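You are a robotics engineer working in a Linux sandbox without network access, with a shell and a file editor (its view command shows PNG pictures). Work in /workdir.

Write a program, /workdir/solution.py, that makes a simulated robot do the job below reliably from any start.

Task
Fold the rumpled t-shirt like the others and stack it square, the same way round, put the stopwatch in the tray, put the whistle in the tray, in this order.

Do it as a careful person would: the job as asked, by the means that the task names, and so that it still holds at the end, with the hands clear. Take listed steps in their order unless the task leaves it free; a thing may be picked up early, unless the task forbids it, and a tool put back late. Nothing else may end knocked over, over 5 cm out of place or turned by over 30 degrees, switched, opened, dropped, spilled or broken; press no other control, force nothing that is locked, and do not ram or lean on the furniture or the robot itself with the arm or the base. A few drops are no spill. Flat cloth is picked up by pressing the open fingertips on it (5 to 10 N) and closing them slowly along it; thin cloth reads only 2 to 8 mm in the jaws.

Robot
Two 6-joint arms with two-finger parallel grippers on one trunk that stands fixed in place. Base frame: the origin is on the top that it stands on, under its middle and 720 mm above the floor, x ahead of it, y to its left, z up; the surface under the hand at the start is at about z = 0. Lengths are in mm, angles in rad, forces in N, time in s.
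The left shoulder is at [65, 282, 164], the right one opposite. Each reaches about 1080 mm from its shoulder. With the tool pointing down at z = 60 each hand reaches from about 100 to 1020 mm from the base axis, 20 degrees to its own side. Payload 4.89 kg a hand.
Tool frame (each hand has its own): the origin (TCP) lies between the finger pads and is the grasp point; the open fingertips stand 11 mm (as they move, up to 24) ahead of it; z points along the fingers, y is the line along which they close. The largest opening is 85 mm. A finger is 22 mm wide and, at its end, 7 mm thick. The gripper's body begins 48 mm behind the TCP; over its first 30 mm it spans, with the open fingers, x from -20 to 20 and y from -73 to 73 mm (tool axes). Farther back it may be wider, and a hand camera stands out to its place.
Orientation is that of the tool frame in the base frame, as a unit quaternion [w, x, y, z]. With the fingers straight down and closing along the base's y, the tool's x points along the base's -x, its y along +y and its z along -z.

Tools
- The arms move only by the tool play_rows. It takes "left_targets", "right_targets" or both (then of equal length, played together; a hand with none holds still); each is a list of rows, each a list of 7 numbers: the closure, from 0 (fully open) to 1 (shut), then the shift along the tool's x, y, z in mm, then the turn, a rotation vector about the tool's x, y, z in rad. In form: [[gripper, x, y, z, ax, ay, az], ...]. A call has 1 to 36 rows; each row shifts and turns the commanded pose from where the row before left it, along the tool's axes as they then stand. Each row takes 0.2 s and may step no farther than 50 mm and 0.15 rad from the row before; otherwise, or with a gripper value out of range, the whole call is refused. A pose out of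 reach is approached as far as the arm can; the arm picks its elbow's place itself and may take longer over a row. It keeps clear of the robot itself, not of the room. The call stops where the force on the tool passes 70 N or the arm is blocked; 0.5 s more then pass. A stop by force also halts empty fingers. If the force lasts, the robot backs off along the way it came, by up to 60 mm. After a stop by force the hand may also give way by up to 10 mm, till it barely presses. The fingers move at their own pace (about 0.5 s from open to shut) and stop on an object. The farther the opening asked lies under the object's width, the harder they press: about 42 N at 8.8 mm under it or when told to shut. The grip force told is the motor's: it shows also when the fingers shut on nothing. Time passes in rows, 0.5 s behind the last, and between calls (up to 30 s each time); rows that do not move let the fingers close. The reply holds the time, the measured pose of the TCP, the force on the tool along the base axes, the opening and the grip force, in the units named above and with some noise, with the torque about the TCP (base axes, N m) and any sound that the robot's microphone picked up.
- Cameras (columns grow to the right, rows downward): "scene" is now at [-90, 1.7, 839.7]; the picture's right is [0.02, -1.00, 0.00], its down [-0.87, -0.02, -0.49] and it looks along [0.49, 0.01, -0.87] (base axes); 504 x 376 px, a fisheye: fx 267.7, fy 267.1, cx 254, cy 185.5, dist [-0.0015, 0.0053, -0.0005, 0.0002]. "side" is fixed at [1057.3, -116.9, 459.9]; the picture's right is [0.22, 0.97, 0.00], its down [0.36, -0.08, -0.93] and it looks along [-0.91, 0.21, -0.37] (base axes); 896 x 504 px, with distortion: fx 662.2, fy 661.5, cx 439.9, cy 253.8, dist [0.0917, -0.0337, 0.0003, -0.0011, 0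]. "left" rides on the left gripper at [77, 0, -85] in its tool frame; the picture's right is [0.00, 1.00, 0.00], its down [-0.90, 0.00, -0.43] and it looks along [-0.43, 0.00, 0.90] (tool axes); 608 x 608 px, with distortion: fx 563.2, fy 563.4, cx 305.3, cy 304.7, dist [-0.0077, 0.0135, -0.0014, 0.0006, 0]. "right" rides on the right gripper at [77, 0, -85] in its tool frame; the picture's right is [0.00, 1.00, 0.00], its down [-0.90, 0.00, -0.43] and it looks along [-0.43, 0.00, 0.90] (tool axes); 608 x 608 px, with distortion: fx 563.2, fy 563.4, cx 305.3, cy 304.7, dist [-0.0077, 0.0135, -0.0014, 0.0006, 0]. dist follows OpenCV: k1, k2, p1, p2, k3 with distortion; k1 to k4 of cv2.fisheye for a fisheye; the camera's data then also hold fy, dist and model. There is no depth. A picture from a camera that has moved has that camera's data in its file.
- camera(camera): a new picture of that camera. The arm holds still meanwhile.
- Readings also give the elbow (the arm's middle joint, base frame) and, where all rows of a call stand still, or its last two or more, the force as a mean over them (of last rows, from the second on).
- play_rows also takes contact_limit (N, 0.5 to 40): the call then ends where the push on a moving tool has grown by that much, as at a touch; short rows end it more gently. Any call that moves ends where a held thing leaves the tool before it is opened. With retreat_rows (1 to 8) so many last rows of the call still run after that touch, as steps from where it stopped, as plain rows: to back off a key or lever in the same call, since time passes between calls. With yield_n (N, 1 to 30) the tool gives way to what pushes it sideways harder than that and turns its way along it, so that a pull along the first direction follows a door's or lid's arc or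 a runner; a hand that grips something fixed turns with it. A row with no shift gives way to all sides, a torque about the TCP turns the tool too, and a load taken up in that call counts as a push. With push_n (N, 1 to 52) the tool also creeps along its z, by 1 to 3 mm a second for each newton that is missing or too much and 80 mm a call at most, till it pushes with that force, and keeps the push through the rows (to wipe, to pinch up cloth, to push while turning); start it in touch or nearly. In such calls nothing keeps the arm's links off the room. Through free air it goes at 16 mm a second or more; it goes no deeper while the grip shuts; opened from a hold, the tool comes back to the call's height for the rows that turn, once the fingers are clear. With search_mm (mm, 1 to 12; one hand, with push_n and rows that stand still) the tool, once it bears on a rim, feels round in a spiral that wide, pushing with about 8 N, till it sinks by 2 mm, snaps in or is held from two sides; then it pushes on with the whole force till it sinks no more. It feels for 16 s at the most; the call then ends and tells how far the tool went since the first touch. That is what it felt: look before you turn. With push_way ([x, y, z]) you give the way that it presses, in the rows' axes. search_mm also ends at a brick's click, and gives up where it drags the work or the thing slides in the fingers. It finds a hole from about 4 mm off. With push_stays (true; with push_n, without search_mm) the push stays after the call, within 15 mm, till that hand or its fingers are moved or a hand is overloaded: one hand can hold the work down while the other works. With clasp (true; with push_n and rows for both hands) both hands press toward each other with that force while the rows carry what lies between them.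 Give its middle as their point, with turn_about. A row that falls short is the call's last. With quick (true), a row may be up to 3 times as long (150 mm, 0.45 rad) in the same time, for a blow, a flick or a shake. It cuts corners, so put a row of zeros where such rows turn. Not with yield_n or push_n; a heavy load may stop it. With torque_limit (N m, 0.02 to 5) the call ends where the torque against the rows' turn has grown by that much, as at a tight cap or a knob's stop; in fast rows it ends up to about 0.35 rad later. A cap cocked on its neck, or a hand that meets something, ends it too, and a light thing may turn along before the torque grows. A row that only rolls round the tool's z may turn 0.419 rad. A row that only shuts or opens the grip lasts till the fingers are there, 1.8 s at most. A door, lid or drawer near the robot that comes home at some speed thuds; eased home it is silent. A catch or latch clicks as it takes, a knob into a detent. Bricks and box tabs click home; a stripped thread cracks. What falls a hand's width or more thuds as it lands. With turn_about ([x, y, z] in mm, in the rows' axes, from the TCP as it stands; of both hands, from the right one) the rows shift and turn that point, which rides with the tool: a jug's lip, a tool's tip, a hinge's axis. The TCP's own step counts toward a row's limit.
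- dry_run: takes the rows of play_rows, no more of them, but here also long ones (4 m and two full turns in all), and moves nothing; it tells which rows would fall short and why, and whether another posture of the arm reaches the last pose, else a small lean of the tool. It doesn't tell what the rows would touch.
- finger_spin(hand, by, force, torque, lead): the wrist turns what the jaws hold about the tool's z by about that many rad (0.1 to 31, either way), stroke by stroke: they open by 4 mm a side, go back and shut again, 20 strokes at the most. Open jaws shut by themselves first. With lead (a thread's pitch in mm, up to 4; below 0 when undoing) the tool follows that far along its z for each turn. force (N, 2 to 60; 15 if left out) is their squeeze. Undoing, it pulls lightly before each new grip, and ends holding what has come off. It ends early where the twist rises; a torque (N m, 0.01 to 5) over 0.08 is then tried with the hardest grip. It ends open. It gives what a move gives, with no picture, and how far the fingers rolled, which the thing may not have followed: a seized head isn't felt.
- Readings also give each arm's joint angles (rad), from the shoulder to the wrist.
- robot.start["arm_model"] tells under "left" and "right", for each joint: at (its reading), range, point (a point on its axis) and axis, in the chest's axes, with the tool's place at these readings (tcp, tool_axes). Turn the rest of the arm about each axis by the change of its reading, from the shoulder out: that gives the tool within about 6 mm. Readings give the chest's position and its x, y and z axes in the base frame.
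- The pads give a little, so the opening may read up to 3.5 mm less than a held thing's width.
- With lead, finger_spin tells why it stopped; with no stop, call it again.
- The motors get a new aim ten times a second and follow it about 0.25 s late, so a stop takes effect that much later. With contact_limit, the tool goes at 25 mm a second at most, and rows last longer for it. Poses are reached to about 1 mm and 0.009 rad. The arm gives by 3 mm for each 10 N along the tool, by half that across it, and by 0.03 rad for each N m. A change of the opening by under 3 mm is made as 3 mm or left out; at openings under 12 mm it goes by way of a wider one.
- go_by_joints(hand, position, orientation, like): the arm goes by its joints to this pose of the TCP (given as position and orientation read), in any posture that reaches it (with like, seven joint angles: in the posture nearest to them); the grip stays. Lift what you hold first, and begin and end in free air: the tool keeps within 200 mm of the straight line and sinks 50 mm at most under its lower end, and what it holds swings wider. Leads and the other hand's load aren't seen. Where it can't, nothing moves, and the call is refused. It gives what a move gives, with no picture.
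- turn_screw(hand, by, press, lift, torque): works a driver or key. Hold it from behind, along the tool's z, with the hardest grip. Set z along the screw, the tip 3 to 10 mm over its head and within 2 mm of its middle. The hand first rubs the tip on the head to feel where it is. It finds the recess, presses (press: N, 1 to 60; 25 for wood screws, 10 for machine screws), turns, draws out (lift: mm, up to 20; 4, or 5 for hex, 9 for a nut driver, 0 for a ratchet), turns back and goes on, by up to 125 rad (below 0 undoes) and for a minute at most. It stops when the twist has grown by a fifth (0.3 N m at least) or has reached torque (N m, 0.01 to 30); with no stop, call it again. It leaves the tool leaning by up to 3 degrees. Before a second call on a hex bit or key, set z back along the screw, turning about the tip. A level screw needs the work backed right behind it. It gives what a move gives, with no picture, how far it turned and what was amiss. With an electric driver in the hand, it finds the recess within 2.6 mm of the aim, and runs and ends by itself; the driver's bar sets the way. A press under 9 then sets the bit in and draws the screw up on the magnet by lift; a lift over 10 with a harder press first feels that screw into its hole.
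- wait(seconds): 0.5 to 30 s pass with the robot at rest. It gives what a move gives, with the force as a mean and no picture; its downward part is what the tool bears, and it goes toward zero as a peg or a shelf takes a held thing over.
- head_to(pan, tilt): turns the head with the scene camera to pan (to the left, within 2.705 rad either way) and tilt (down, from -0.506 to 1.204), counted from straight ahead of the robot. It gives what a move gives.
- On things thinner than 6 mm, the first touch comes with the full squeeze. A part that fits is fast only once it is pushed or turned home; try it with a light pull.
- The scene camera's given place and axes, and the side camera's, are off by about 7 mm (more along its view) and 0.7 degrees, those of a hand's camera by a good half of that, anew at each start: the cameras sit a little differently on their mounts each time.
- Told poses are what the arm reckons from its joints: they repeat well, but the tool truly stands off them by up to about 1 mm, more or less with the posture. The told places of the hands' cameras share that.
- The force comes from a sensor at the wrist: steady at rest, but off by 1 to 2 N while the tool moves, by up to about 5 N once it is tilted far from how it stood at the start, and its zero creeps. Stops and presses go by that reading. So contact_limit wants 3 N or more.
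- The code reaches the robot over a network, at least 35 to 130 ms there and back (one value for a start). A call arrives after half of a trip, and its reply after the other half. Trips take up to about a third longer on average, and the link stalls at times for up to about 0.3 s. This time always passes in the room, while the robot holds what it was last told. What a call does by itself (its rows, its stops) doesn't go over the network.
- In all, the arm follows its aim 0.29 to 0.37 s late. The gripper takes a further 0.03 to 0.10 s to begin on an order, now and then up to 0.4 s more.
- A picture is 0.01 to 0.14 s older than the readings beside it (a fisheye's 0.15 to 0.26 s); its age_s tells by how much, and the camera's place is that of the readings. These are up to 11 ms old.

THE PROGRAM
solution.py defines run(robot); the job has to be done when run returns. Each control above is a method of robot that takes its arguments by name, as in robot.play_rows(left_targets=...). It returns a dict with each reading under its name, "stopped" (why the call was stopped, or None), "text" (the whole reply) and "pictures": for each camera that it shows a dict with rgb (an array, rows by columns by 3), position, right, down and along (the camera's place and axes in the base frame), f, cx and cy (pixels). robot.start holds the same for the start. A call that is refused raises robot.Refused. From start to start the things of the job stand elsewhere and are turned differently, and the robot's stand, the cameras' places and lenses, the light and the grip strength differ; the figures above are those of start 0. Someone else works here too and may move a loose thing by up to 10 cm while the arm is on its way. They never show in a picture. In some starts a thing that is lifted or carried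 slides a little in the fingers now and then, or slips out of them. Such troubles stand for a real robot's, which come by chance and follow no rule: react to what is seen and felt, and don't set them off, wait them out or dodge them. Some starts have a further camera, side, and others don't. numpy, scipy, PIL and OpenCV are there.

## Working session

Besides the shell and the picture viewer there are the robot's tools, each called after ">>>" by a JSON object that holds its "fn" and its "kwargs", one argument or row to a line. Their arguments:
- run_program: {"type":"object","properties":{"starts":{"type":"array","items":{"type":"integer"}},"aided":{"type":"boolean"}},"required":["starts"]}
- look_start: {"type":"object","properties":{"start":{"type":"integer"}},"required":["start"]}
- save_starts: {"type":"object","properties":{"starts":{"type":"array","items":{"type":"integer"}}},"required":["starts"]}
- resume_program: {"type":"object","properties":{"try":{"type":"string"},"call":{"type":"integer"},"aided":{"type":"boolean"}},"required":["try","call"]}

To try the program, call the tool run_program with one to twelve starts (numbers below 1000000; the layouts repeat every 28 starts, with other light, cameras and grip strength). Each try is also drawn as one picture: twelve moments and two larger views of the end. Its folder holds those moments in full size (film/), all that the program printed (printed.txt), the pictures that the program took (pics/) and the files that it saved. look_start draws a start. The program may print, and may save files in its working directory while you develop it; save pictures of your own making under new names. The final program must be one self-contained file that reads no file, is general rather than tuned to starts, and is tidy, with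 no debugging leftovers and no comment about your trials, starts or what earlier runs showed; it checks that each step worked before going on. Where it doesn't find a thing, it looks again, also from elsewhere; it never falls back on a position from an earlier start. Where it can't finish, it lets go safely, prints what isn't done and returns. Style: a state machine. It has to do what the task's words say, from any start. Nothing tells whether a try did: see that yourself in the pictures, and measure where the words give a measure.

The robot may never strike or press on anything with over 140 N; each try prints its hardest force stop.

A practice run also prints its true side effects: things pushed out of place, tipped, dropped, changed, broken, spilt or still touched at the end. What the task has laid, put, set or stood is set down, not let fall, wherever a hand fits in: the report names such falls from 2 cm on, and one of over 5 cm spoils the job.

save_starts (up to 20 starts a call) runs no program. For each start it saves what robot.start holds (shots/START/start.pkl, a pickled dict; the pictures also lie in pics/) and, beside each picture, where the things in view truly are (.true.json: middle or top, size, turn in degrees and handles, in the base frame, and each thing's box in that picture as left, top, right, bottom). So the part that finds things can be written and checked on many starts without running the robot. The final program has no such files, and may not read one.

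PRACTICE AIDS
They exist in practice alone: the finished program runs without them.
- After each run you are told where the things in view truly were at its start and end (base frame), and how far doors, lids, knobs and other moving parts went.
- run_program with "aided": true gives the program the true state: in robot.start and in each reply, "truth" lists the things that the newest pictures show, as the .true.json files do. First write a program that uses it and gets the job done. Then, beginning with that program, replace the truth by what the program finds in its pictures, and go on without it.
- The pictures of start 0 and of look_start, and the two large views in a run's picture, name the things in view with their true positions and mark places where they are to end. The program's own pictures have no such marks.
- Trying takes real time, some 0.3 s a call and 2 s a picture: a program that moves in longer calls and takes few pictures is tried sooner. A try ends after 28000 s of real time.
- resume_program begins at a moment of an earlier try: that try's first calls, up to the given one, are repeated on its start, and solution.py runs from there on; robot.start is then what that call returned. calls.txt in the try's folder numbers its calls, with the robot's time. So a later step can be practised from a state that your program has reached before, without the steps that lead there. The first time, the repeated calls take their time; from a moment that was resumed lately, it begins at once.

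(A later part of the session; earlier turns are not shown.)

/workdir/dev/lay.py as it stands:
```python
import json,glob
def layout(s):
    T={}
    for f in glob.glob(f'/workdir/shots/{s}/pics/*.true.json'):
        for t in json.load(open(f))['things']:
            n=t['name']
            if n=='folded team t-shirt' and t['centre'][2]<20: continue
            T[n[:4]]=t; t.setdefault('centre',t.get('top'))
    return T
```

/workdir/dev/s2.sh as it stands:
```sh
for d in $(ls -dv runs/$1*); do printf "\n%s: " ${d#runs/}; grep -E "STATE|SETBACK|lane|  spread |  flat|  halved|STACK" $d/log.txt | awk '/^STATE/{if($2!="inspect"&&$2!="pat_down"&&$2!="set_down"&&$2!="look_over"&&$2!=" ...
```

>>> {"fn": "run_program", "kwargs": {
  "starts": [68,77,58,63],
  "aided": true
}}

```text
start 68: the program ran to its end; ended at 537 s after 230 calls; force stops 1, the hardest at 70 N; side effects: team shirt on the floor; picture: runs/033_start68/film.png
truly, at the start (base frame, mm): rumpled team t-shirt middle [354.0, -302.0, 26.0], its own corners (two of the hem, then the upper outer ends) [[409.0, -279.0, 6.0], [383.0, -326.0, 2.0], [345.0, -269.0, 1.0], [355.0, -448.0, 7.0]], the middle of its top edge [314.0, -340.0, 2.0], 20% lying open; stopwatch middle [235.0, -83.0, 10.0], turned 60.0 degrees; match tray top [235.0, 335.0, 4.0], turned 76.0 degrees; whistle middle [399.0, 381.0, 9.0], turned 39.0 degrees; folded team t-shirt middle [504.0, 125.0, 31.0], turned 98.0 degrees; folded team t-shirt middle [492.0, 114.0, 10.0], turned 96.0 degrees
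truly, at the end (base frame, mm): stopwatch middle [235.0, -83.0, 10.0], turned 60.0 degrees; match tray top [235.0, 335.0, 4.0], turned 76.0 degrees; whistle middle [399.0, 381.0, 9.0], turned 39.0 degrees; folded team t-shirt middle [504.0, 125.0, 31.0], turned 98.0 degrees; folded team t-shirt middle [492.0, 114.0, 10.0], turned 96.0 degrees; tray middle [235.0, 335.0, 15.0], turned 76.0 degrees
Setback in unstack: the shirt didn't hang by a corner
Setback in inspect: stopped in row 6 (right hand): the arm was blocked (hand on something outside); the commanded pose is now the measured one
Setback in hang_out: the shirt didn't hang by a corner
Setback in inspect: stopped in row 7 (right hand): the force on the tool passed its limit at 70 N (the readings are from after the stop); the commanded pose is now the measured one
Setback in hang_out: the shirt didn't hang by a corner
Setback in spread: stopped in row 1 (left hand): the held thing left the tool; the commanded pose is now the measured one
Setback in unstack: a hand has no cloth in it
Not done: the t-shirt isn't neatly on its pile
Not done: the stopwatch isn't in the tray
Not done: the whistle isn't in the tray

start 77: the program ran to its end; ended at 526 s after 210 calls; force stops 0; side effects: none; picture: runs/033_start77/film.png
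truly, at the start (base frame, mm): rumpled team t-shirt middle [399.0, -196.0, 26.0], its own corners (two of the hem, then the upper outer ends) [[453.0, -171.0, 6.0], [429.0, -219.0, 2.0], [388.0, -163.0, 1.0], [407.0, -342.0, 7.0]], the middle of its top edge [361.0, -236.0, 2.0], 20% lying open; stopwatch middle [119.0, 62.0, 10.0], turned 70.0 degrees; match tray top [208.0, 227.0, 4.0], turned 4.0 degrees; whistle middle [340.0, 378.0, 9.0], turned -169.0 degrees; folded team t-shirt middle [499.0, 71.0, 31.0], turned 99.0 degrees; folded team t-shirt middle [488.0, 59.0, 10.0], turned 96.0 degrees
truly, at the end (base frame, mm): rumpled team t-shirt middle [513.0, 79.0, 52.0], its own corners (two of the hem, then the upper outer ends) [[411.0, 45.0, 43.0], [390.0, 102.0, 44.0], [476.0, 68.0, 57.0], [487.0, 125.0, 42.0]], the middle of its top edge [394.0, 54.0, 49.0], 28% lying open; stopwatch middle [119.0, 62.0, 10.0], turned 70.0 degrees; match tray top [208.0, 227.0, 4.0], turned 4.0 degrees; whistle middle [340.0, 378.0, 9.0], turned -169.0 degrees; folded team t-shirt middle [499.0, 71.0, 31.0], turned 99.0 degrees; folded team t-shirt middle [488.0, 59.0, 10.0], turned 96.0 degrees; tray middle [208.0, 227.0, 15.0], turned 4.0 degrees
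Setback in unstack: the shirt didn't hang by a corner
Setback in hang_out: the shirt didn't hang by a corner
Not done: the stopwatch isn't in the tray
Not done: the whistle isn't in the tray

start 58: the program ran to its end; ended at 818 s after 327 calls; force stops 0; side effects: none; picture: runs/033_start58/film.png
truly, at the start (base frame, mm): rumpled team t-shirt middle [207.0, 187.0, 26.0], its own corners (two of the hem, then the upper outer ends) [[160.0, 150.0, 6.0], [173.0, 202.0, 2.0], [225.0, 157.0, 1.0], [166.0, 327.0, 7.0]], the middle of its top edge [235.0, 234.0, 2.0], 20% lying open; stopwatch middle [253.0, -133.0, 10.0], turned -4.0 degrees; match tray top [304.0, -290.0, 4.0], turned -92.0 degrees; whistle middle [301.0, -439.0, 9.0], turned -87.0 degrees; leaflet middle [727.0, 50.0, 133.0], turned 90.0 degrees
truly, at the end (base frame, mm): rumpled team t-shirt middle [376.0, 490.0, 21.0], its own corners (two of the hem, then the upper outer ends) [[301.0, 363.0, 2.0], [435.0, 584.0, 2.0], [454.0, 554.0, 6.0], [355.0, 261.0, 1.0]], the middle of its top edge [381.0, 479.0, 2.0], 28% lying open; stopwatch middle [253.0, -133.0, 10.0], turned -4.0 degrees; match tray top [304.0, -290.0, 4.0], turned -92.0 degrees; whistle middle [301.0, -439.0, 9.0], turned -87.0 degrees; tray middle [304.0, -290.0, 15.0], turned -92.0 degrees; leaflet middle [727.0, 50.0, 133.0], turned 90.0 degrees
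Setback in unstack: the shirt didn't hang by a corner
Setback in hang_out: the shirt didn't hang by a corner
Setback in hang_out: the shirt didn't hang by a corner
Setback in hang_out: the shirt didn't hang by a corner
Setback in unstack: the shirt didn't hang by a corner
Setback in hang_out: the shirt didn't hang by a corner
Not done: the t-shirt isn't neatly on its pile
Not done: the stopwatch isn't in the tray
Not done: the whistle isn't in the tray

start 63: the program ran to its end; ended at 536 s after 283 calls; force stops 4, the hardest at 70 N; side effects: team shirt on the floor; picture: runs/033_start63/film.png
truly, at the start (base frame, mm): rumpled team t-shirt middle [389.0, 18.0, 26.0], its own corners (two of the hem, then the upper outer ends) [[432.0, 59.0, 6.0], [424.0, 6.0, 2.0], [368.0, 46.0, 1.0], [442.0, -118.0, 7.0]], the middle of its top edge [365.0, -32.0, 2.0], 21% lying open; stopwatch middle [235.0, 397.0, 10.0], turned -121.0 degrees; match tray top [226.0, 622.0, 4.0], turned 19.0 degrees; whistle middle [480.0, 640.0, 9.0], turned 28.0 degrees; tray middle [226.0, 622.0, 15.0], turned 19.0 degrees
truly, at the end (base frame, mm): rumpled team t-shirt middle [473.0, -556.0, -693.0], its own corners (two of the hem, then the upper outer ends) [[472.0, -596.0, -658.0], [461.0, -556.0, -664.0], [537.0, -592.0, -680.0], [472.0, -430.0, -710.0]], the middle of its top edge [353.0, -557.0, -713.0], 21% lying open; stopwatch middle [235.0, 397.0, 10.0], turned -121.0 degrees; match tray top [226.0, 622.0, 4.0], turned 19.0 degrees; whistle middle [480.0, 640.0, 9.0], turned 28.0 degrees; folded team t-shirt middle [495.0, 384.0, 31.0], turned 67.0 degrees; folded team t-shirt middle [485.0, 380.0, 10.0], turned 64.0 degrees
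Setback in unstack: stopped in row 6 (right hand): the arm was blocked; the commanded pose is now the measured one
Setback in hang_out: stopped in row 6 (right hand): the arm was blocked; the commanded pose is now the measured one
Setback in hang_out: stopped in row 8 (right hand): the force on the tool passed its limit at 70 N (the readings are from after the stop); the commanded pose is now the measured one
Setback in hang_out: stopped in row 8 (right hand): the force on the tool passed its limit at 70 N (the readings are from after the stop); the commanded pose is now the measured one
Setback in hang_out: stopped in row 8 (right hand): the force on the tool passed its limit at 70 N (the readings are from after the stop); the commanded pose is now the measured one
Setback in hang_out: stopped in row 9 (right hand): the arm was blocked (hand on something outside); the commanded pose is now the measured one
Setback in hang_out: stopped in row 8 (right hand): the force on the tool passed its limit at 70 N (the readings are from after the stop); the commanded pose is now the measured one
Not done: the t-shirt isn't neatly on its pile
Not done: the stopwatch isn't in the tray
Not done: the whistle isn't in the tray
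```

```bash
cd /workdir; sh dev/s2.sh 033; python3 dev/m.py 033; python3 dev/st.py 033; cp v/a.png v/b.png; python3 dev/v.py 033 'd*' 170
```

```text
033_start58: lane 190 (0.21) hang_out@15 (0.69) spread@63 left (0.86) spread@104 hem (0.96) halve@144   halved [25, 5, 17, 4, 18] [256, 258, 258, 259, 257] turn 1 -0 stack@172 check_stack@231   STACK [-142, -112] [110, 108] logo [-0, -2] 1 fill 0 unstack@237 !the shirt didn't hang by a corner! (0.23) hang_out@272 !the shirt didn't hang by a corner! (0.25) hang_out@310 !the shirt didn't hang by a corner! (0.34) hang_out@346 !the shirt didn't hang by a corner! (0.3) hang_out@377 (0.58) spread@425 top (0.9) spread@461 right (0.74) spread@498 hem (0.82) spread@543 top (0.81) hang_out@581   halved [77, 24, -10, -25, -35] [222, 231, 246, 260, 271] turn -36 -39 (0.64) spread@631 top (0.88) halve@660   halved [24, 2, 15, 5, 14] [251, 251, 254, 254, 253] turn 2 3 stack@683 check_stack@743   STACK [-138, -112] [108, 102] logo [2, -4] -0 fill 0 unstack@750 !the shirt didn't hang by a corner! (0.22) hang_out@784 !the shirt didn't hang by a corner! (0.28) 
033_start63: lane -190 (0.22) hang_out@13 (0.71) spread@62 left (0.97) spread@95 top (1.0) spread@133 right (0.98) halve@165   halved [15, 9, 7, 3, 5] [258, 260, 262, 260, 258] turn 2 2 stack@194 check_stack@248   STACK [-131, -119] [123, 108] logo [19, -6] -1 fill 0 unstack@250 !stopped in row 6 (right hand): the arm was blocked! (0.04) hang_out@318 !stopped in row 6 (right hand): the arm was blocked! (0.04) hang_out@353 !stopped in row 8 (right hand): the force on the to! (0.04) hang_out@390 !stopped in row 8 (right hand): the force on the to! (0.04) hang_out@425 !stopped in row 8 (right hand): the force on the to! (0.04) hang_out@460 !stopped in row 9 (right hand): the arm was blocked!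 (0.04) hang_out@495 !stopped in row 8 (right hand): the force on the to! (0.04) 
033_start68: lane -398 (0.21) hang_out@9 (0.7) spread@69 left (0.91) spread@97 right (0.96) spread@136 left (0.93) halve@173   halved [25, 5, 13, 7, 31] [256, 258, 258, 258, 256] turn 1 -0 stack@203 check_stack@253   STACK [-136, -105] [117, 110] logo [9, -7] -0 fill 0 unstack@255 !the shirt didn't hang by a corner! !stopped in row 6 (right hand): the arm was blocked! (0.22) hang_out@303 !the shirt didn't hang by a corner! !stopped in row 7 (right hand): the force on the to! (0.25) hang_out@347 !the shirt didn't hang by a corner! (0.39) spread@377 top (0.66) spread@415 left !stopped in row 1 (left hand): the held thing left ! check_stack@482   STACK [-110, -100] [113, 98] logo [21, -6] -0 fill 0 unstack@484 !a hand has no cloth in it! check_stack@532   STACK [-111, -100] [112, 98] logo [21, -6] -1 fill 0 
033_start77: lane -345 (0.21) hang_out@9 (0.72) spread@57 left (0.94) spread@90 hem (0.93) spread@125 top (0.99) halve@165   halved [25, 9, 15, 4, 32] [260, 262, 264, 263, 261] turn 1 -0 stack@192 check_stack@244   STACK [-136, -110] [128, 114] logo [8, -2] 0 fill 0 unstack@247 !the shirt didn't hang by a corner! (0.21) hang_out@286 !the shirt didn't hang by a corner! (0.26) hang_out@322 (0.78) spread@375 top (0.81) spread@410 hem (0.97) halve@443   halved [30, 4, 15, 3, 16] [256, 257, 258, 258, 255] turn -3 -1 stack@472 check_stack@521   STACK [-122, -104] [135, 114] logo [24, 1] 1 fill 0 
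033_start58 ['-1'] corners [[-109, -111], [-95, 99], [114, -102], [109, 70]] neck [-116, -6] hem [[-89, -21], [-90, 33]] mid [8, -10] z 82.0 est [5, -3] -2.0 {}
033_start63 ['-1'] corners [[-116, -106], [-124, 106], [123, -101], [111, 81]] neck [-118, 6] hem [[-116, -46], [-118, 50]] mid [2, -2] z 76.0 est [6, 1] -0.3 {}
54Traceback (most recent call last):
  File "/workdir/dev/m.py", line 12, in <module>
    r=[t for t in T if 'rumpled' in t['name']][0]
      ~~~~~~~~~~~~~~~~~~~~~~~~~~~~~~~~~~~~~~~~^^^
IndexError: list index out of range
```

View /workdir/v/a.png

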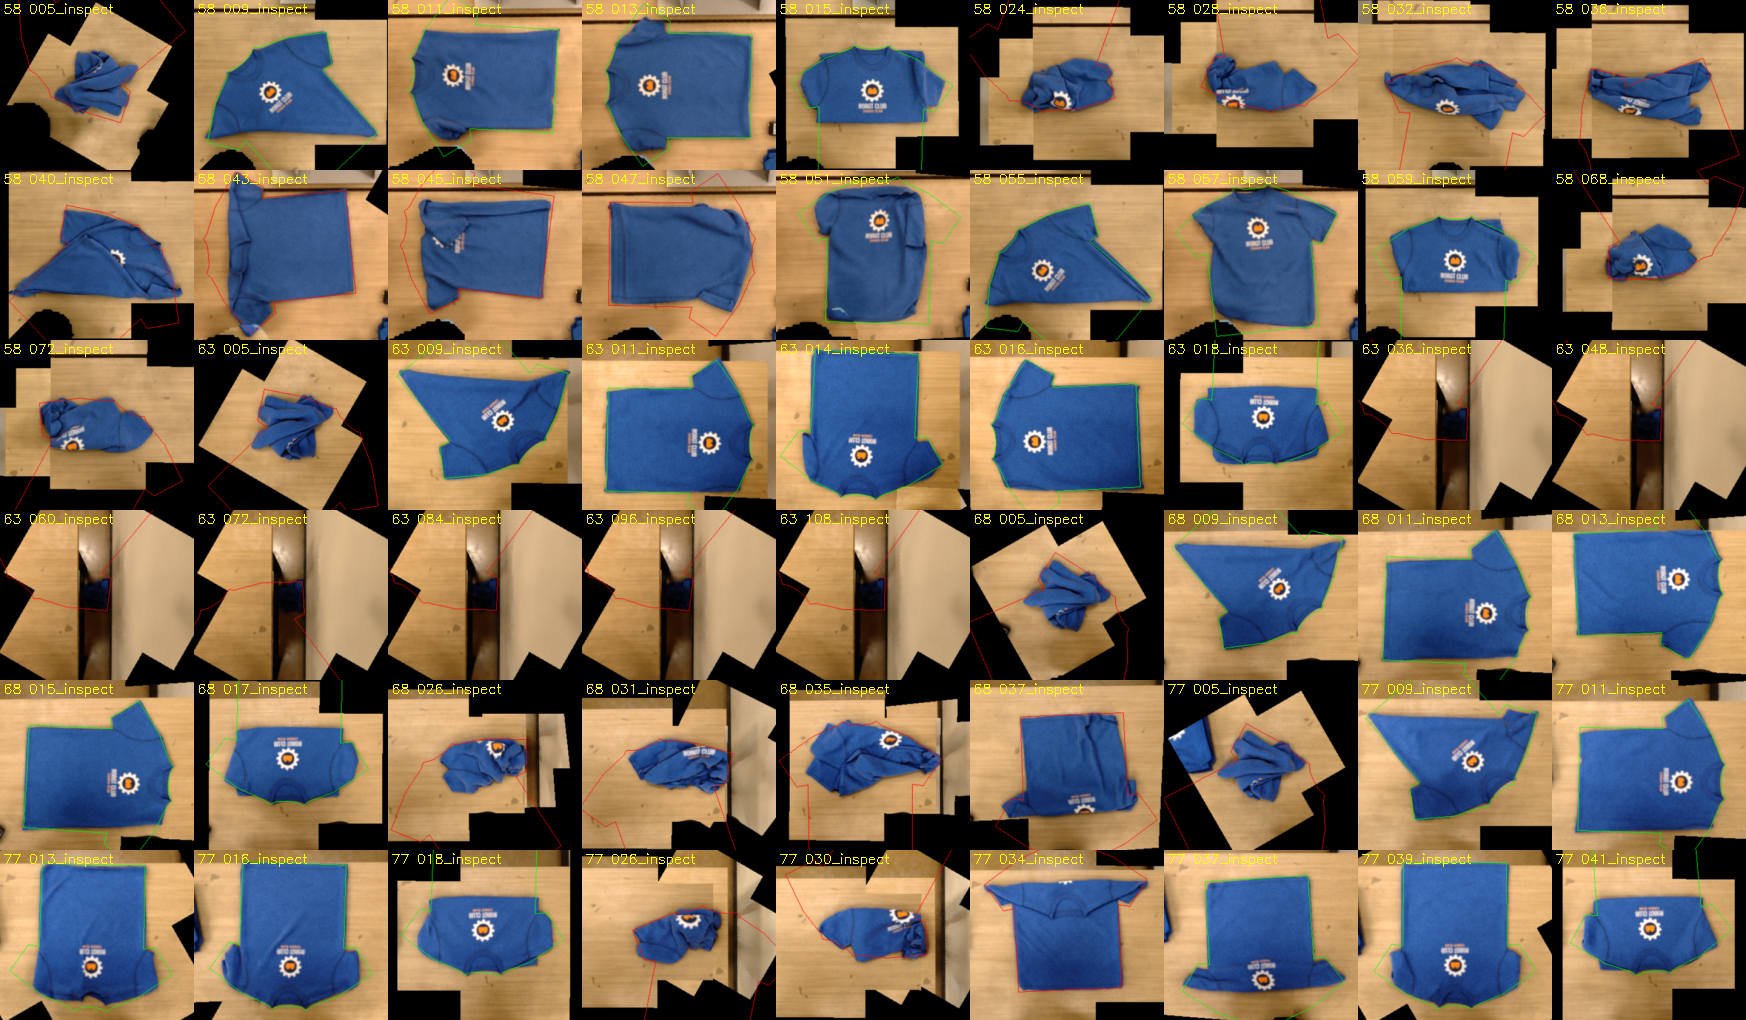

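```bash
cd /workdir; wc -l src/*; cat src/p6_job.py
```

```text
   64 src/p0_head.py
  226 src/p1_kin.py
  191 src/p2_arms.py
  277 src/p3_vision.py
  174 src/p4_shirt.py
  313 src/p5_skills.py
  406 src/p6_job.py
   20 src/p9_dev.py
 1671 total

# ---------------------------------------------------------------- the job

# For each state: how often it may be entered, and the state that follows a setback in it.
STATES = {
    "survey": (3, "survey"),
    "inspect": (30, "inspect"),
    "hang_out": (7, "inspect"),
    "spread": (16, "inspect"),
    "halve": (8, "inspect"),
    "stack": (5, "inspect"),
    "pat_down": (5, "check_stack"),
    "check_stack": (8, "check_stack"),
    "unstack": (3, "inspect"),
    "look_over": (16, "look_over"),
    "pick_up": (12, "look_over"),
    "set_down": (12, "look_over"),
}


class Job:
    """A state machine: each state does one step, checks it and names the state that follows."""

    def __init__(self, robot):
        self.arms = Arms(robot)
        self.senses = Senses(robot, self.arms)
        self.cloth = Cloth(self.arms)
        self.entered = Counter()
        self.undone = ["t-shirt"] + [item.name for item in ITEMS]
        self.pile = self.shirt = self.halved = self.shirt_area = self.side = self.lane = self.collar_way = None
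        self.spreads, self.trailed, self.folded = [], False, False
        self.tray = self.item = self.thing = self.obstacles = self.move = None
        self.last_seen, self.biases = {}, {item: Counter() for item in ITEMS}

    def run(self):
        state = "survey"
        while state != "done" and self.entered[state] < STATES[state][0]:
            self.entered[state] += 1
            STATE[0] = state  #DEV
            note("STATE", state, self.arms.reading["time"])  #DEV
            if self.arms.reading["time"] > LIMIT and "t-shirt" in self.undone and state in ("hang_out", "spread", "unstack"): break  #DEV
            try:
                state = getattr(self, state)()
            except Setback as setback:
                note("SETBACK", setback)  #DEV
                print(f"Setback in {state}: {setback}")
                self.let_go()
                if isinstance(setback, Cramped):
                    self.withdraw()
                state = STATES[state][1]
        self.withdraw()
        for name in self.undone:
            print("Not done: the", name, "isn't neatly on its pile" if name == "t-shirt" else "isn't in the tray")

    def withdraw(self):
        """Takes both hands to rest, together or else one after the other."""
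        for hands in (HANDS, ["left"], ["right"], HANDS):
            with contextlib.suppress(Setback):
                self.arms.travel({hand: self.arms.resting_aims(hand)[2] for hand in hands}, alone=True)
                if hands == HANDS:
                    return

    def let_go(self):
        """Sets down whatever the hands hold, opens them and lifts them clear."""
        arms = self.arms
        shut = [hand for hand in HANDS if arms.aim[hand][2] == 0]
        with contextlib.suppress(Setback):
            if shut and self.item:
                self.put_back(shut[0])
            elif shut:
                self.lower_cloth(shut)
        for hand in HANDS:
            if arms.aim[hand][0][2] < TRAVEL_HEIGHT or hand in shut:
                gap, back = min(WIDE, arms.opening(hand) + 20), -arms.aim[hand][1][:, 2]
                with contextlib.suppress(Setback):
                    arms.move(*(arms.shifted([hand], distance * back, gap) for distance in (1, 2, 4, 100)))

    def put_back(self, hand):
        """Takes a small thing that is still in the hand back to where it lay."""
        arms, poses = self.arms, self.move.poses
        self.last_seen[self.item] = arms.aim[hand][0][:2]
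        if arms.opening(hand) > 2:
            self.last_seen[self.item] = poses[0][0][:2]
            reached = np.argmin([norm(place - arms.aim[hand][0]) for place, _ in poses[:-1]])
            if reached:
                arms.move(*({hand: pose} for pose in poses[reached:0:-1]), speed=30)
                arms.move({hand: poses[0]}, contact_limit=5.0)

    def lower_cloth(self, hands):
        """Brings cloth that hangs from a hand down over the lane."""
        arms = self.arms
        holding = [hand for hand in hands if arms.opening(hand) > 0.8 and arms.aim[hand][0][2] > 90]
        if holding:
            places = np.array([arms.aim[hand][0] for hand in hands])
            shift = at_height(self.lane_point(0.5) - places.mean(0)[:2], 0)
            self.shirt_area = rectangle(self.lane_point(0.5), 0, 450, 560)
            arms.move(arms.shifted(hands, 100 * UP), arms.shifted(hands, shift + 100 * UP),
                      arms.shifted(hands, shift + (70 - places[:, 2].min()) * UP), speed=36)
            for hand in holding:
                arms.move(arms.shifted([hand], (65 - arms.aim[hand][0][2]) * UP))

    # -------- finding the shirt

    def survey(self):
        """Finds the pile and the heap, and picks a free lane of the table beside the pile to work in."""
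        self.pile = self.senses.locate("pile", find_pile, 300, 30)
        middle = next(self.senses.sightings(self.loose_cloth, 15, None, 1), None)
        if middle is None:
            raise Setback("the shirt wasn't found")
        self.side = 1 if middle[1] > self.pile.centre[1] else -1
        self.arms.rest(3)
        top = self.senses.overview()
        things = [self.pile] + [finder(top) for finder in (find_tray, find_stopwatch, find_whistle)]
        points = np.vstack([thing.outline for thing in things if thing and self.side * (thing.centre - middle)[1] < 0])
        border = np.max(self.side * points[points[:, 0] > LANE_START - 65, 1], initial=-110)
        self.lane = self.side * (border + 300)
        self.collar_way = 180 if abs(wrap(self.pile.angle)) < 90 else 0
        self.shirt_area = rectangle(middle, 0, 320, 320)
        note("  lane", self.lane, "edge", self.senses.table_edge, VAR)  #DEV
        return "inspect"

    def lane_point(self, share, aside=0.0):
        """A point in the lane, from its near end (0) to its far end (1), so far away from the pile."""
        far = self.senses.table_edge - (70 if self.senses.adjoined else 25)
        return np.array([LANE_START + share * (far - LANE_START), self.lane + self.side * aside])

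    def laying(self, ahead, depth, span, margin=0.0):
        """A laying in the lane that keeps off any adjoining table."""
        if ahead == 0:
            end = self.lane_point(1) - (margin, 0)
        elif ahead == 180:
            beyond = self.lane_point(1)[0] + (20 if self.senses.adjoined else 95)
            end = np.array([min(LANE_START + margin, beyond - depth - 20), self.lane])
        else:
            end = self.lane_point(0.5) + (depth / 2 - 10) * unit(ahead)
        return Laying(end + (0, self.side * margin), ahead, depth, span)

    def loose_cloth(self, top):
        off_pile = top.distance_to(top.inside(self.pile.outline)) > 14
        blobs = top.blobs(morph(top.blue() & off_pile, cv2.MORPH_OPEN, 5 / top.step), 6000)
        return blobs[0] if blobs else None

    def look_at_shirt(self, z=7):
        """The shirt as it lies off the pile, or None."""
        elsewhere = (rectangle(place, 0, 450, 450) for place in self.senses.sightings(self.loose_cloth, z, None, 1))
        for area in itertools.chain([self.shirt_area], elsewhere):
            top = self.senses.view(area, z)
            blob = self.loose_cloth(top)
            if blob:
                break
        else:
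            return None
        for _ in range(2):
            hidden = blob.cut_off()
            if len(hidden) * top.step < 25:
                break
            self.senses.view(rectangle((hidden.min(0) + hidden.max(0)) / 2, 0, *(np.ptp(hidden, axis=0) + 200)), z, top)
            blob = self.loose_cloth(top) or blob
        self.shirt_area = rectangle(blob.centre, blob.angle, blob.length + 30, blob.width + 30)
        return Shirt(blob)

    def inspect(self):
        """Looks at how far the shirt has come and picks the next step."""
        self.shirt = shirt = self.look_at_shirt()
        if shirt is None:
            return "check_stack" if self.entered["stack"] else "survey"
        draw(self.shirt, self.senses)  #DEV
        self.halved = shirt.as_halved(leeway=3 * (self.entered["halve"] - 1))
        if self.halved:
            truth(self, "halved")  #DEV
            return "stack"
        turned = abs(wrap(shirt.placement.angle + 180 - self.collar_way))
        if shirt.lies_open(leeway=np.clip(self.entered["spread"] - 1, 0, 2)) and turned < 115:
            return "halve"
        if self.folded or len(self.spreads) > 3:
            return "hang_out"
        if shirt.blob.area < 0.36 * SHIRT_AREA or shirt.match < (0.15 if shirt.logo else 0.25):
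            return "hang_out"
        return "spread"

    def clear_of_pile(self, point):
        """The point, or the nearest one on the shirt where the fingers won't land on the pile."""
        points = np.vstack([point, self.shirt.blob.points[::3]])
        clear = points[cKDTree(self.pile.points[::3]).query(points)[0] > 38]
        return clear[np.argmin(norm(clear - point))] if len(clear) else point

    # -------- opening it out

    def hang_out(self):
        blob = self.shirt.blob
        middle = blob.points.mean(0)
        hull = blob.outline[cv2.convexHull(blob.outline.astype(np.float32), returnPoints=False)[:, 0]]
        tips = [self.clear_of_pile(blob.tip(point, unit(heading(point - middle)))) for point in hull]
        tips.sort(key=lambda tip: self.side * tip[1] if self.trailed else -norm(tip - middle))
        return self.open_out(tips, 0, (*middle, 260))

    def unstack(self):
        frame = Placement(self.pile.centre, self.pile.angle)
        tips = sorted(rectangle(frame.origin, frame.angle, 160, 150)[::2], key=lambda tip: norm(tip - self.lane_point(0)))
        return self.open_out(tips, PILE_TOP + 6, (*(tips[0] + self.lane_point(0)) / 2, 520))

    def open_out(self, tips, z, lifted):
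        """Hangs the shirt by the first tip in reach, takes its lowest corner too, and lays it down between the two."""
        cloth, side = self.cloth, self.side
        self.spreads, self.trailed, self.folded = [], False, False
        first, room = "left" if side > 0 else "right", LANE_LIMIT - side * self.lane
        trail = [Station([(*self.lane_point(0.5, min(aside, room)), height)], twist) for aside, height, twist
                 in ((-215, 680, 70), (-215, 600, 70), (-95, 555, 70), (85, 440, 70), (235, 280, 35), (325, 170, 0))]
        for tip in tips:
            across = wrap(heading(tip - lifted[:2]) + 90, 180)
            stations = [Station([(*tip, z)], across, 0, UPRIGHT), Station([lifted], across * 0.6)]
            way = cloth.plan(stations + trail, {0: (first,)})
            if way.spare > 5:
                break
        cloth.pinch(way, stations[0], 56)
        cloth.carry(way.poses[1:3], speed=48, sway=2)
        self.senses.peek()  #DEV
        cloth.carry(way.poses[3:])

        held = trail[-1].tips[0]
        tail = self.loose_cloth(self.senses.view(rectangle(self.lane_point(0.5, -100), 0, 240, 300), 8, hands=[OTHER[first]]))
        truth(self, "tail")  #DEV
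        tip = tail and self.clear_of_pile(tail.tip(self.lane_point(0.5, -215), np.array([0, -side]), 300))
        if tail is None or norm(tip - held[:2]) < 340:
            self.trailed, self.shirt_area = True, rectangle(self.lane_point(0.5, 150), 0, 300, 480)
            self.arms.move(self.arms.shifted([first], (0, 40 * side, -150)), speed=30)
            raise Setback("the shirt didn't hang by a corner")
        ahead = 180 - self.collar_way
        laying, order = self.laying(ahead, 330, 430, margin=38), -side if ahead else side
        stations = [Station([held, (*tip, 0)][::order], ahead, 0, UPRIGHT),
                    pair(self.lane_point(0.5, 38), 270, ahead, 430), pair(laying.start, 390, ahead, 430)]
        holding = {int(order < 0): (first, (way.grips[0][1] + bool(ahead)) % 2)}
        way = cloth.plan(stations + laying._replace(span=520).lowering(), holding)
        note("  tail tip", tip)  #DEV
        cloth.pinch(way, stations[0], 50, only=OTHER[first])
        cloth.carry(way.poses[1:len(stations)])
        return self.lay(way, cloth.stretch(way, laying, 550))

    def lay(self, way, laying):
        self.senses.peek()  #DEV
        middle = laying.end - unit(laying.ahead) * (laying.depth / 2 - 10)
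        self.shirt_area = rectangle(middle, laying.ahead, laying.depth + 70, max(laying.span, 490) + 70)
        self.cloth.lay(way, laying)
        return "inspect"

    def spread(self):
        """Hangs the shirt by the two corners of its clearest edge and lays it out, chest up."""
        cloth, options = self.cloth, []
        for edge in sorted(self.shirt.edges(), key=lambda edge: edge.doubt):
            if FORCE_SIDE and self.entered["spread"] == 1 and edge.name == "top": continue  #DEV
            points = [self.clear_of_pile(point) for point in edge.points]
            aheads = (180, 0) if edge.collar is None else ((self.collar_way + edge.collar) % 360, 90, -90)
            for ahead in aheads:
                doubt = edge.doubt + 10 * (ahead != aheads[0]) + (45 if self.spreads[-1:] == [edge.name] else 5) * self.spreads.count(edge.name)
                if abs(wrap(ahead - edge.toward)) < 125 and all(option[0] > doubt for option in options):
                    laying = self.laying(ahead, edge.depth, np.clip(norm(points[0] - points[1]), 200, 420))
                    stations = lifting(points, edge.toward, laying.start, edge.depth + 40, ahead, laying.span)
                    way = cloth.plan(stations + laying.lowering())
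                    options.append((doubt + way.cost + 100 * (way.spare < -5), edge.name, way, stations, laying))
        options = [option for option in options if option[2].spare > -20]
        if not options:
            return "hang_out"
        _, name, way, stations, laying = min(options, key=lambda option: option[0])
        self.spreads.append(name)
        note("  spread", name, stations[0].tips, "from", stations[0].ahead, "ahead", laying.ahead)  #DEV
        cloth.pinch(way, stations[0], 42)
        cloth.carry(way.poses[1:len(stations)])
        return self.lay(way, cloth.stretch(way, laying, 440))

    # -------- folding it

    def halve(self):
        """Hangs the shirt by the line across its middle and lays it down with the lower half underneath."""
        cloth, shirt, ahead = self.cloth, self.shirt, 180 - self.collar_way
        points = [shirt.waist(side) for side in (1, -1)]
        end = self.lane_point(0.45) + PILE_LENGTH / 2 * unit(ahead)
        laying = Laying(end, ahead, WAIST + 8, norm(points[0] - points[1]) + 12, -30)
        stations = lifting(points, shirt.placement.angle, laying.start, WAIST + 45, ahead, laying.span)
        way = cloth.plan(stations + laying.lowering())
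        cloth.pinch(way, stations[0], 32)
        self.folded = True
        cloth.carry(way.poses[1:len(stations)])
        return self.lay(way, laying)

    def stack(self):
        """Hangs the halved shirt by one fold line and lays it to and fro on the pile, both sides underneath."""
        self.pile = self.senses.locate("pile", find_pile, 300, 30, self.pile.centre)
        cloth, options = self.cloth, [self.stacking(side) for side in (1, -1)]
        way, stations = min(((cloth.plan(stations), stations) for stations in options), key=lambda option: option[0].cost)
        note("  stack from", stations[0].tips, "side", 1 if stations is options[0] else -1)  #DEV
        cloth.pinch(way, stations[0], 42)
        cloth.carry(way.poses[1:6])
        self.senses.peek()  #DEV
        truth(self, "hang")  #DEV
        cloth.carry(way.poses[6:9], speed=28, sway=3)
        cloth.carry(way.poses[9:-2], speed=28, sway=2)
        cloth.release(way)
        return "pat_down"

    def stacking(self, side):
        """The stations for stacking the shirt by the fold line on this side."""
        flat, top, fold = self.halved
        middle, span = fold / 2 + 11, fold - 66
        pile = Placement.putting(((top + fold) / 2 + 5 - middle, 0), self.pile.centre, self.pile.angle)
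        centre, start, ahead = flat.world((middle, side * SIDE_FOLD)), flat.angle + 90 * side, pile.angle + 90 * side
        raised, over = flat.world((middle, -side * 50)), pile.world((0, side * 70))
        before = np.array([max(over[0], LANE_START + 90), over[1]])
        stations = [pair(centre, 0, start, span, 0, UPRIGHT), pair((centre + raised) / 2, 130, start, span, 0, 0.3)]
        stations += [pair(place, z, start + wrap(ahead - start) * turned, span + 4, 0, 0.3) for place, z, turned
                     in ((raised, 350, 0), ((raised + before) / 2, 430, 0.6), (before, 430, 1), (over, 425, 1))]
        course = ((70, 345, 0, 0.3), (-20, 262, 0, 0.3), (-114, 231, 0, 0.5), (-110, 206, 0, 0.5),
                  (-8, 102, -15, 1), (66, 34, -30, 2), (91, 16, -30, 4))
        return and_off(stations + [pair(pile.world((0, side * across)), PILE_TOP + z, ahead, span + 4, *tilt)
                                   for across, z, *tilt in course])

    def pat_down(self):
        """Flattens the two corners where the folds cross."""
        frame = Placement(self.pile.centre, self.pile.angle)
        for corner in frame.world([(90, -80), (90, 80)]):
            self.cloth.pat(Station([(*corner, PILE_TOP + 6)], frame.angle, 0, UPRIGHT))
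        return "check_stack"

    def check_stack(self):
        frame = Placement(self.pile.centre, self.pile.angle)
        top = self.senses.view(rectangle(frame.origin, frame.angle, 360, 340), PILE_TOP + 18)
        truth(self, "end")  #DEV
        self.senses.peek()  #DEV
        if FORCE_UNSTACK and not self.entered["unstack"]: is_neat_stack(top, frame); return "unstack"  #DEV
        if is_neat_stack(top, frame):
            self.undone.remove("t-shirt")
        elif self.entered["unstack"] < 2:
            return "unstack"
        return "look_over"

    # -------- the small things

    def look_over(self):
        """Looks into the tray, and finds the first thing that isn't in it yet."""
        self.tray = self.senses.locate("tray", find_tray, 210, TRAY_RIM, self.tray and self.tray.centre, -self.side)
        frame = Placement(self.tray.centre, self.tray.angle)
        floor = self.tray.top.at_level(TRAY_FLOOR + 14)
        floor.seen &= floor.inside(rectangle(frame.origin, frame.angle, TRAY_LENGTH, TRAY_WIDTH))
        inside = {item: item.finder(floor) for item in ITEMS}
        missing = [item for item in ITEMS if inside[item] is None]
        self.undone = [name for name in self.undone if name == "t-shirt"] + [item.name for item in missing]
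        note("  inside", *[frame.pattern(t.centre) for t in inside.values() if t])  #DEV
        if not missing:
            return "done"
        self.item = item = missing[0]
        self.obstacles = [Box(Placement(self.pile.centre, self.pile.angle), PILE_LENGTH + 6, PILE_WIDTH + 6, PILE_TOP + 32)]
        self.obstacles += [Box(Placement(other.centre, other.angle), other.length, other.width, TRAY_FLOOR + 20)
                           for other in inside.values() if other]
        self.thing = self.senses.locate(item.name, item.finder, 130, item.height / 2, self.last_seen.get(item), -self.side)
        return "pick_up"

    def pick_up(self):
        """Comes down over the thing, looking again on the way, and grips it."""
        arms, item = self.arms, self.item
        self.move = move = plan_move(arms, item, self.thing, self.tray, self.obstacles, self.biases[item])
        note("  move", move.cost, move.manner, move.grip, move.poses[-1][0])  #DEV
        hand, frame = move.hand, move.poses[0][1]
        place, gap = move.poses[0][0], min(WIDE, move.grip.width + 24)
        self.biases[item][move.manner] += 6
        for distance in LOOKS:
            arms.travel({hand: (place - distance * frame[:, 2], frame, WIDE), OTHER[hand]: move.idle})
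            top = TopView(self.thing.centre - 170, self.thing.centre + 170, 1.0, item.height / 2)
            seen = item.finder(top.add(self.senses.picture(hand)))
            self.last_seen[item] = (seen or self.thing).centre
            if seen: note("  seen", seen.centre, seen.angle, seen.length, seen.width, [t["centre"] + [t["yaw"]] for t in self.senses.truth or [] if t["name"] == item.name])  #DEV
            if seen is None or norm(seen.centre - self.thing.centre) > 14 or abs(wrap(seen.angle - self.thing.angle, 180)) > 20:
                raise Setback(f"the {item.name} is no longer where it was")
            place = tool_place(at_height(seen.centre, GRIP_HEIGHT), frame, move.grip.width)
        arms.move({hand: (place - 38 * frame[:, 2], frame, gap)}, {hand: (place - 30 * frame[:, 2], frame, gap)})
        if arms.move({hand: (place, frame, gap)}, contact_limit=6.0) and norm(arms.aim[hand][0] - place) > 5:
            raise Setback(f"the fingers met something above the {item.name}")
        arms.move(arms.shifted([hand], gap=move.grip.width + 8), arms.shifted([hand], gap=0))
        self.check_grip()
        return "set_down"

    def check_grip(self):
        if not self.move.grip.least < self.arms.opening(self.move.hand) < self.move.grip.width + 8:
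            raise Setback(f"the {self.item.name} isn't well in the hand")

    def set_down(self):
        """Carries the thing low to the tray, lowers it till it bears on the floor, and lets go."""
        arms, hand = self.arms, self.move.hand
        _, *way, (place, frame) = self.move.poses
        arms.carry([{hand: pose} for pose in way], speed=30, sway=2)
        self.check_grip()
        top = TopView(self.tray.centre - 170, self.tray.centre + 170, 1.0, TRAY_RIM).add(self.senses.picture(hand))
        note("  tray mismatch", tray_mismatch(top, self.tray))  #DEV
        if tray_mismatch(top, self.tray) > 0.12 * self.entered["set_down"]:
            raise Setback("the tray is no longer where it was")
        touched = arms.move({hand: (place - 3 * UP, frame)}, contact_limit=4.0)
        note("  touched", touched, arms.aim[hand][0][2] - place[2])  #DEV
        if arms.aim[hand][0][2] > place[2] + 14:
            raise Setback(f"the {self.item.name} met something above the tray's floor")
        gap = min(WIDE, arms.opening(hand) + 13)
        arms.move(arms.shifted([hand], 0.8 * UP * touched), arms.shifted([hand], 0.8 * UP * touched, gap),
                  *(arms.shifted([hand], z * UP, gap) for z in (4, 20, 110)))
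        self.last_seen[self.item] = place[:2]
        return "look_over"


def run(robot):
    Job(robot).run()
```

```bash
cd /workdir; cat src/p0_head.py; cat src/p9_dev.py; cat dev/build.py
```

```text
"""Folds the rumpled t-shirt onto its pile, then puts the stopwatch and the whistle in the tray.

Lengths are in mm and headings in degrees, in the base frame. A pose is (position, rotation matrix).
"""
import contextlib
import itertools
import math
import pickle  #DEV
import time  #DEV
from collections import Counter, namedtuple

import cv2
import numpy as np
from scipy.spatial import cKDTree
from scipy.spatial.transform import Rotation


class Setback(Exception):
    """A step didn't go as planned."""


class Cramped(Setback):
    """The arms didn't get to where they were sent."""


def note(*a):  #DEV
    with open("log.txt", "a") as f:  #DEV
        print(*[np.round(x, 2).tolist() if isinstance(x, (np.ndarray, float, np.floating)) else x for x in a], file=f)  #DEV
#DEV
#DEV
def unit(angle):
    return np.array([math.cos(math.radians(angle)), math.sin(math.radians(angle))])


def heading(vector):
    return math.degrees(math.atan2(vector[1], vector[0]))


def wrap(angle, period=360):
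    return (angle + period / 2) % period - period / 2


def norm(vectors):
    return np.linalg.norm(vectors, axis=-1)


def dot(a, b):
    return (a * b).sum(-1)


def at_height(points, z):
    points = np.asarray(points, float)[..., :2]
    return np.concatenate([points, np.full(points.shape[:-1] + (1,), float(z))], -1)


def rectangle(centre, angle, length, width):
    """Corners and edge middles of a rectangle whose length lies along the heading `angle`."""
    steps = np.array([(1, 1), (0, 1), (-1, 1), (-1, 0), (-1, -1), (0, -1), (1, -1), (1, 0)])
    return np.asarray(centre) + steps @ np.array([unit(angle) * length / 2, unit(angle + 90) * width / 2])


def turn_between(a, b):
    return Rotation.from_matrix(a.T @ b).as_rotvec()

#DEV
#DEV
STATE = [""]  #DEV
FORCE_SIDE = FORCE_UNSTACK = False  #DEV
def draw(shirt, senses):  #DEV
    top = shirt.blob.top  #DEV
    im = np.ascontiguousarray(np.clip(top.rgb[..., ::-1] * 1.25, 0, 255).astype(np.uint8))  #DEV
    cv2.polylines(im, [top.cells(shirt.placement.world(PATTERN))], True, (0, 255, 0) if shirt.logo else (0, 0, 255))  #DEV
    c = top.cells(shirt.blob.centre)  #DEV
    im = cv2.getRectSubPix(im, (280, 320), (float(c[0]), float(c[1])))  #DEV
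    cv2.imwrite(f"d{senses.count:03d}_{STATE[0]}.png", im.transpose(1, 0, 2)[::-1, ::-1])  #DEV
    t = [t for t in senses.truth or [] if "rumpled" in t["name"]]  #DEV
    note("  SHIRT area", int(shirt.blob.area), "box", shirt.blob.centre, shirt.blob.length, shirt.blob.width, "match", shirt.match, "logo", bool(shirt.logo), shirt.placement.origin, shirt.placement.angle, *[(x["neck"], x["top_z"], x["lies_open"]) for x in t])  #DEV
import os, random  #DEV
VAR = {k: random.SystemRandom().choice(v) for k, v in dict().items()}  #DEV
def truth(job, tag):  #DEV
    for t in job.senses.truth or []:  #DEV
        if "rumpled" in t["name"]:  #DEV
            K = np.array(t["own_corners"]); note("  T", tag, "hem apart", float(norm(K[0] - K[1])), K.astype(int).tolist(), t["neck"], t["top_z"], t["corners"])  #DEV
LIMIT = 800  #DEV
import sys,glob,re
# build.py [final] [extra.py]
final='final' in sys.argv
s=''.join(open(f).read() for f in sorted(glob.glob('/workdir/src/p*.py')))
open('/workdir/dev/sol.py','w').write(s)
if final:
    s=''.join(l for l in s.splitlines(True) if '#DEV' not in l)
for a in sys.argv[1:]:
    if a.endswith('.py'): s+='\n'+open(a).read()
open('/workdir/solution.py','w').write(s.rstrip()+'\n')
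compile(s,'s','exec'); print(len(s.splitlines()),'lines')
```

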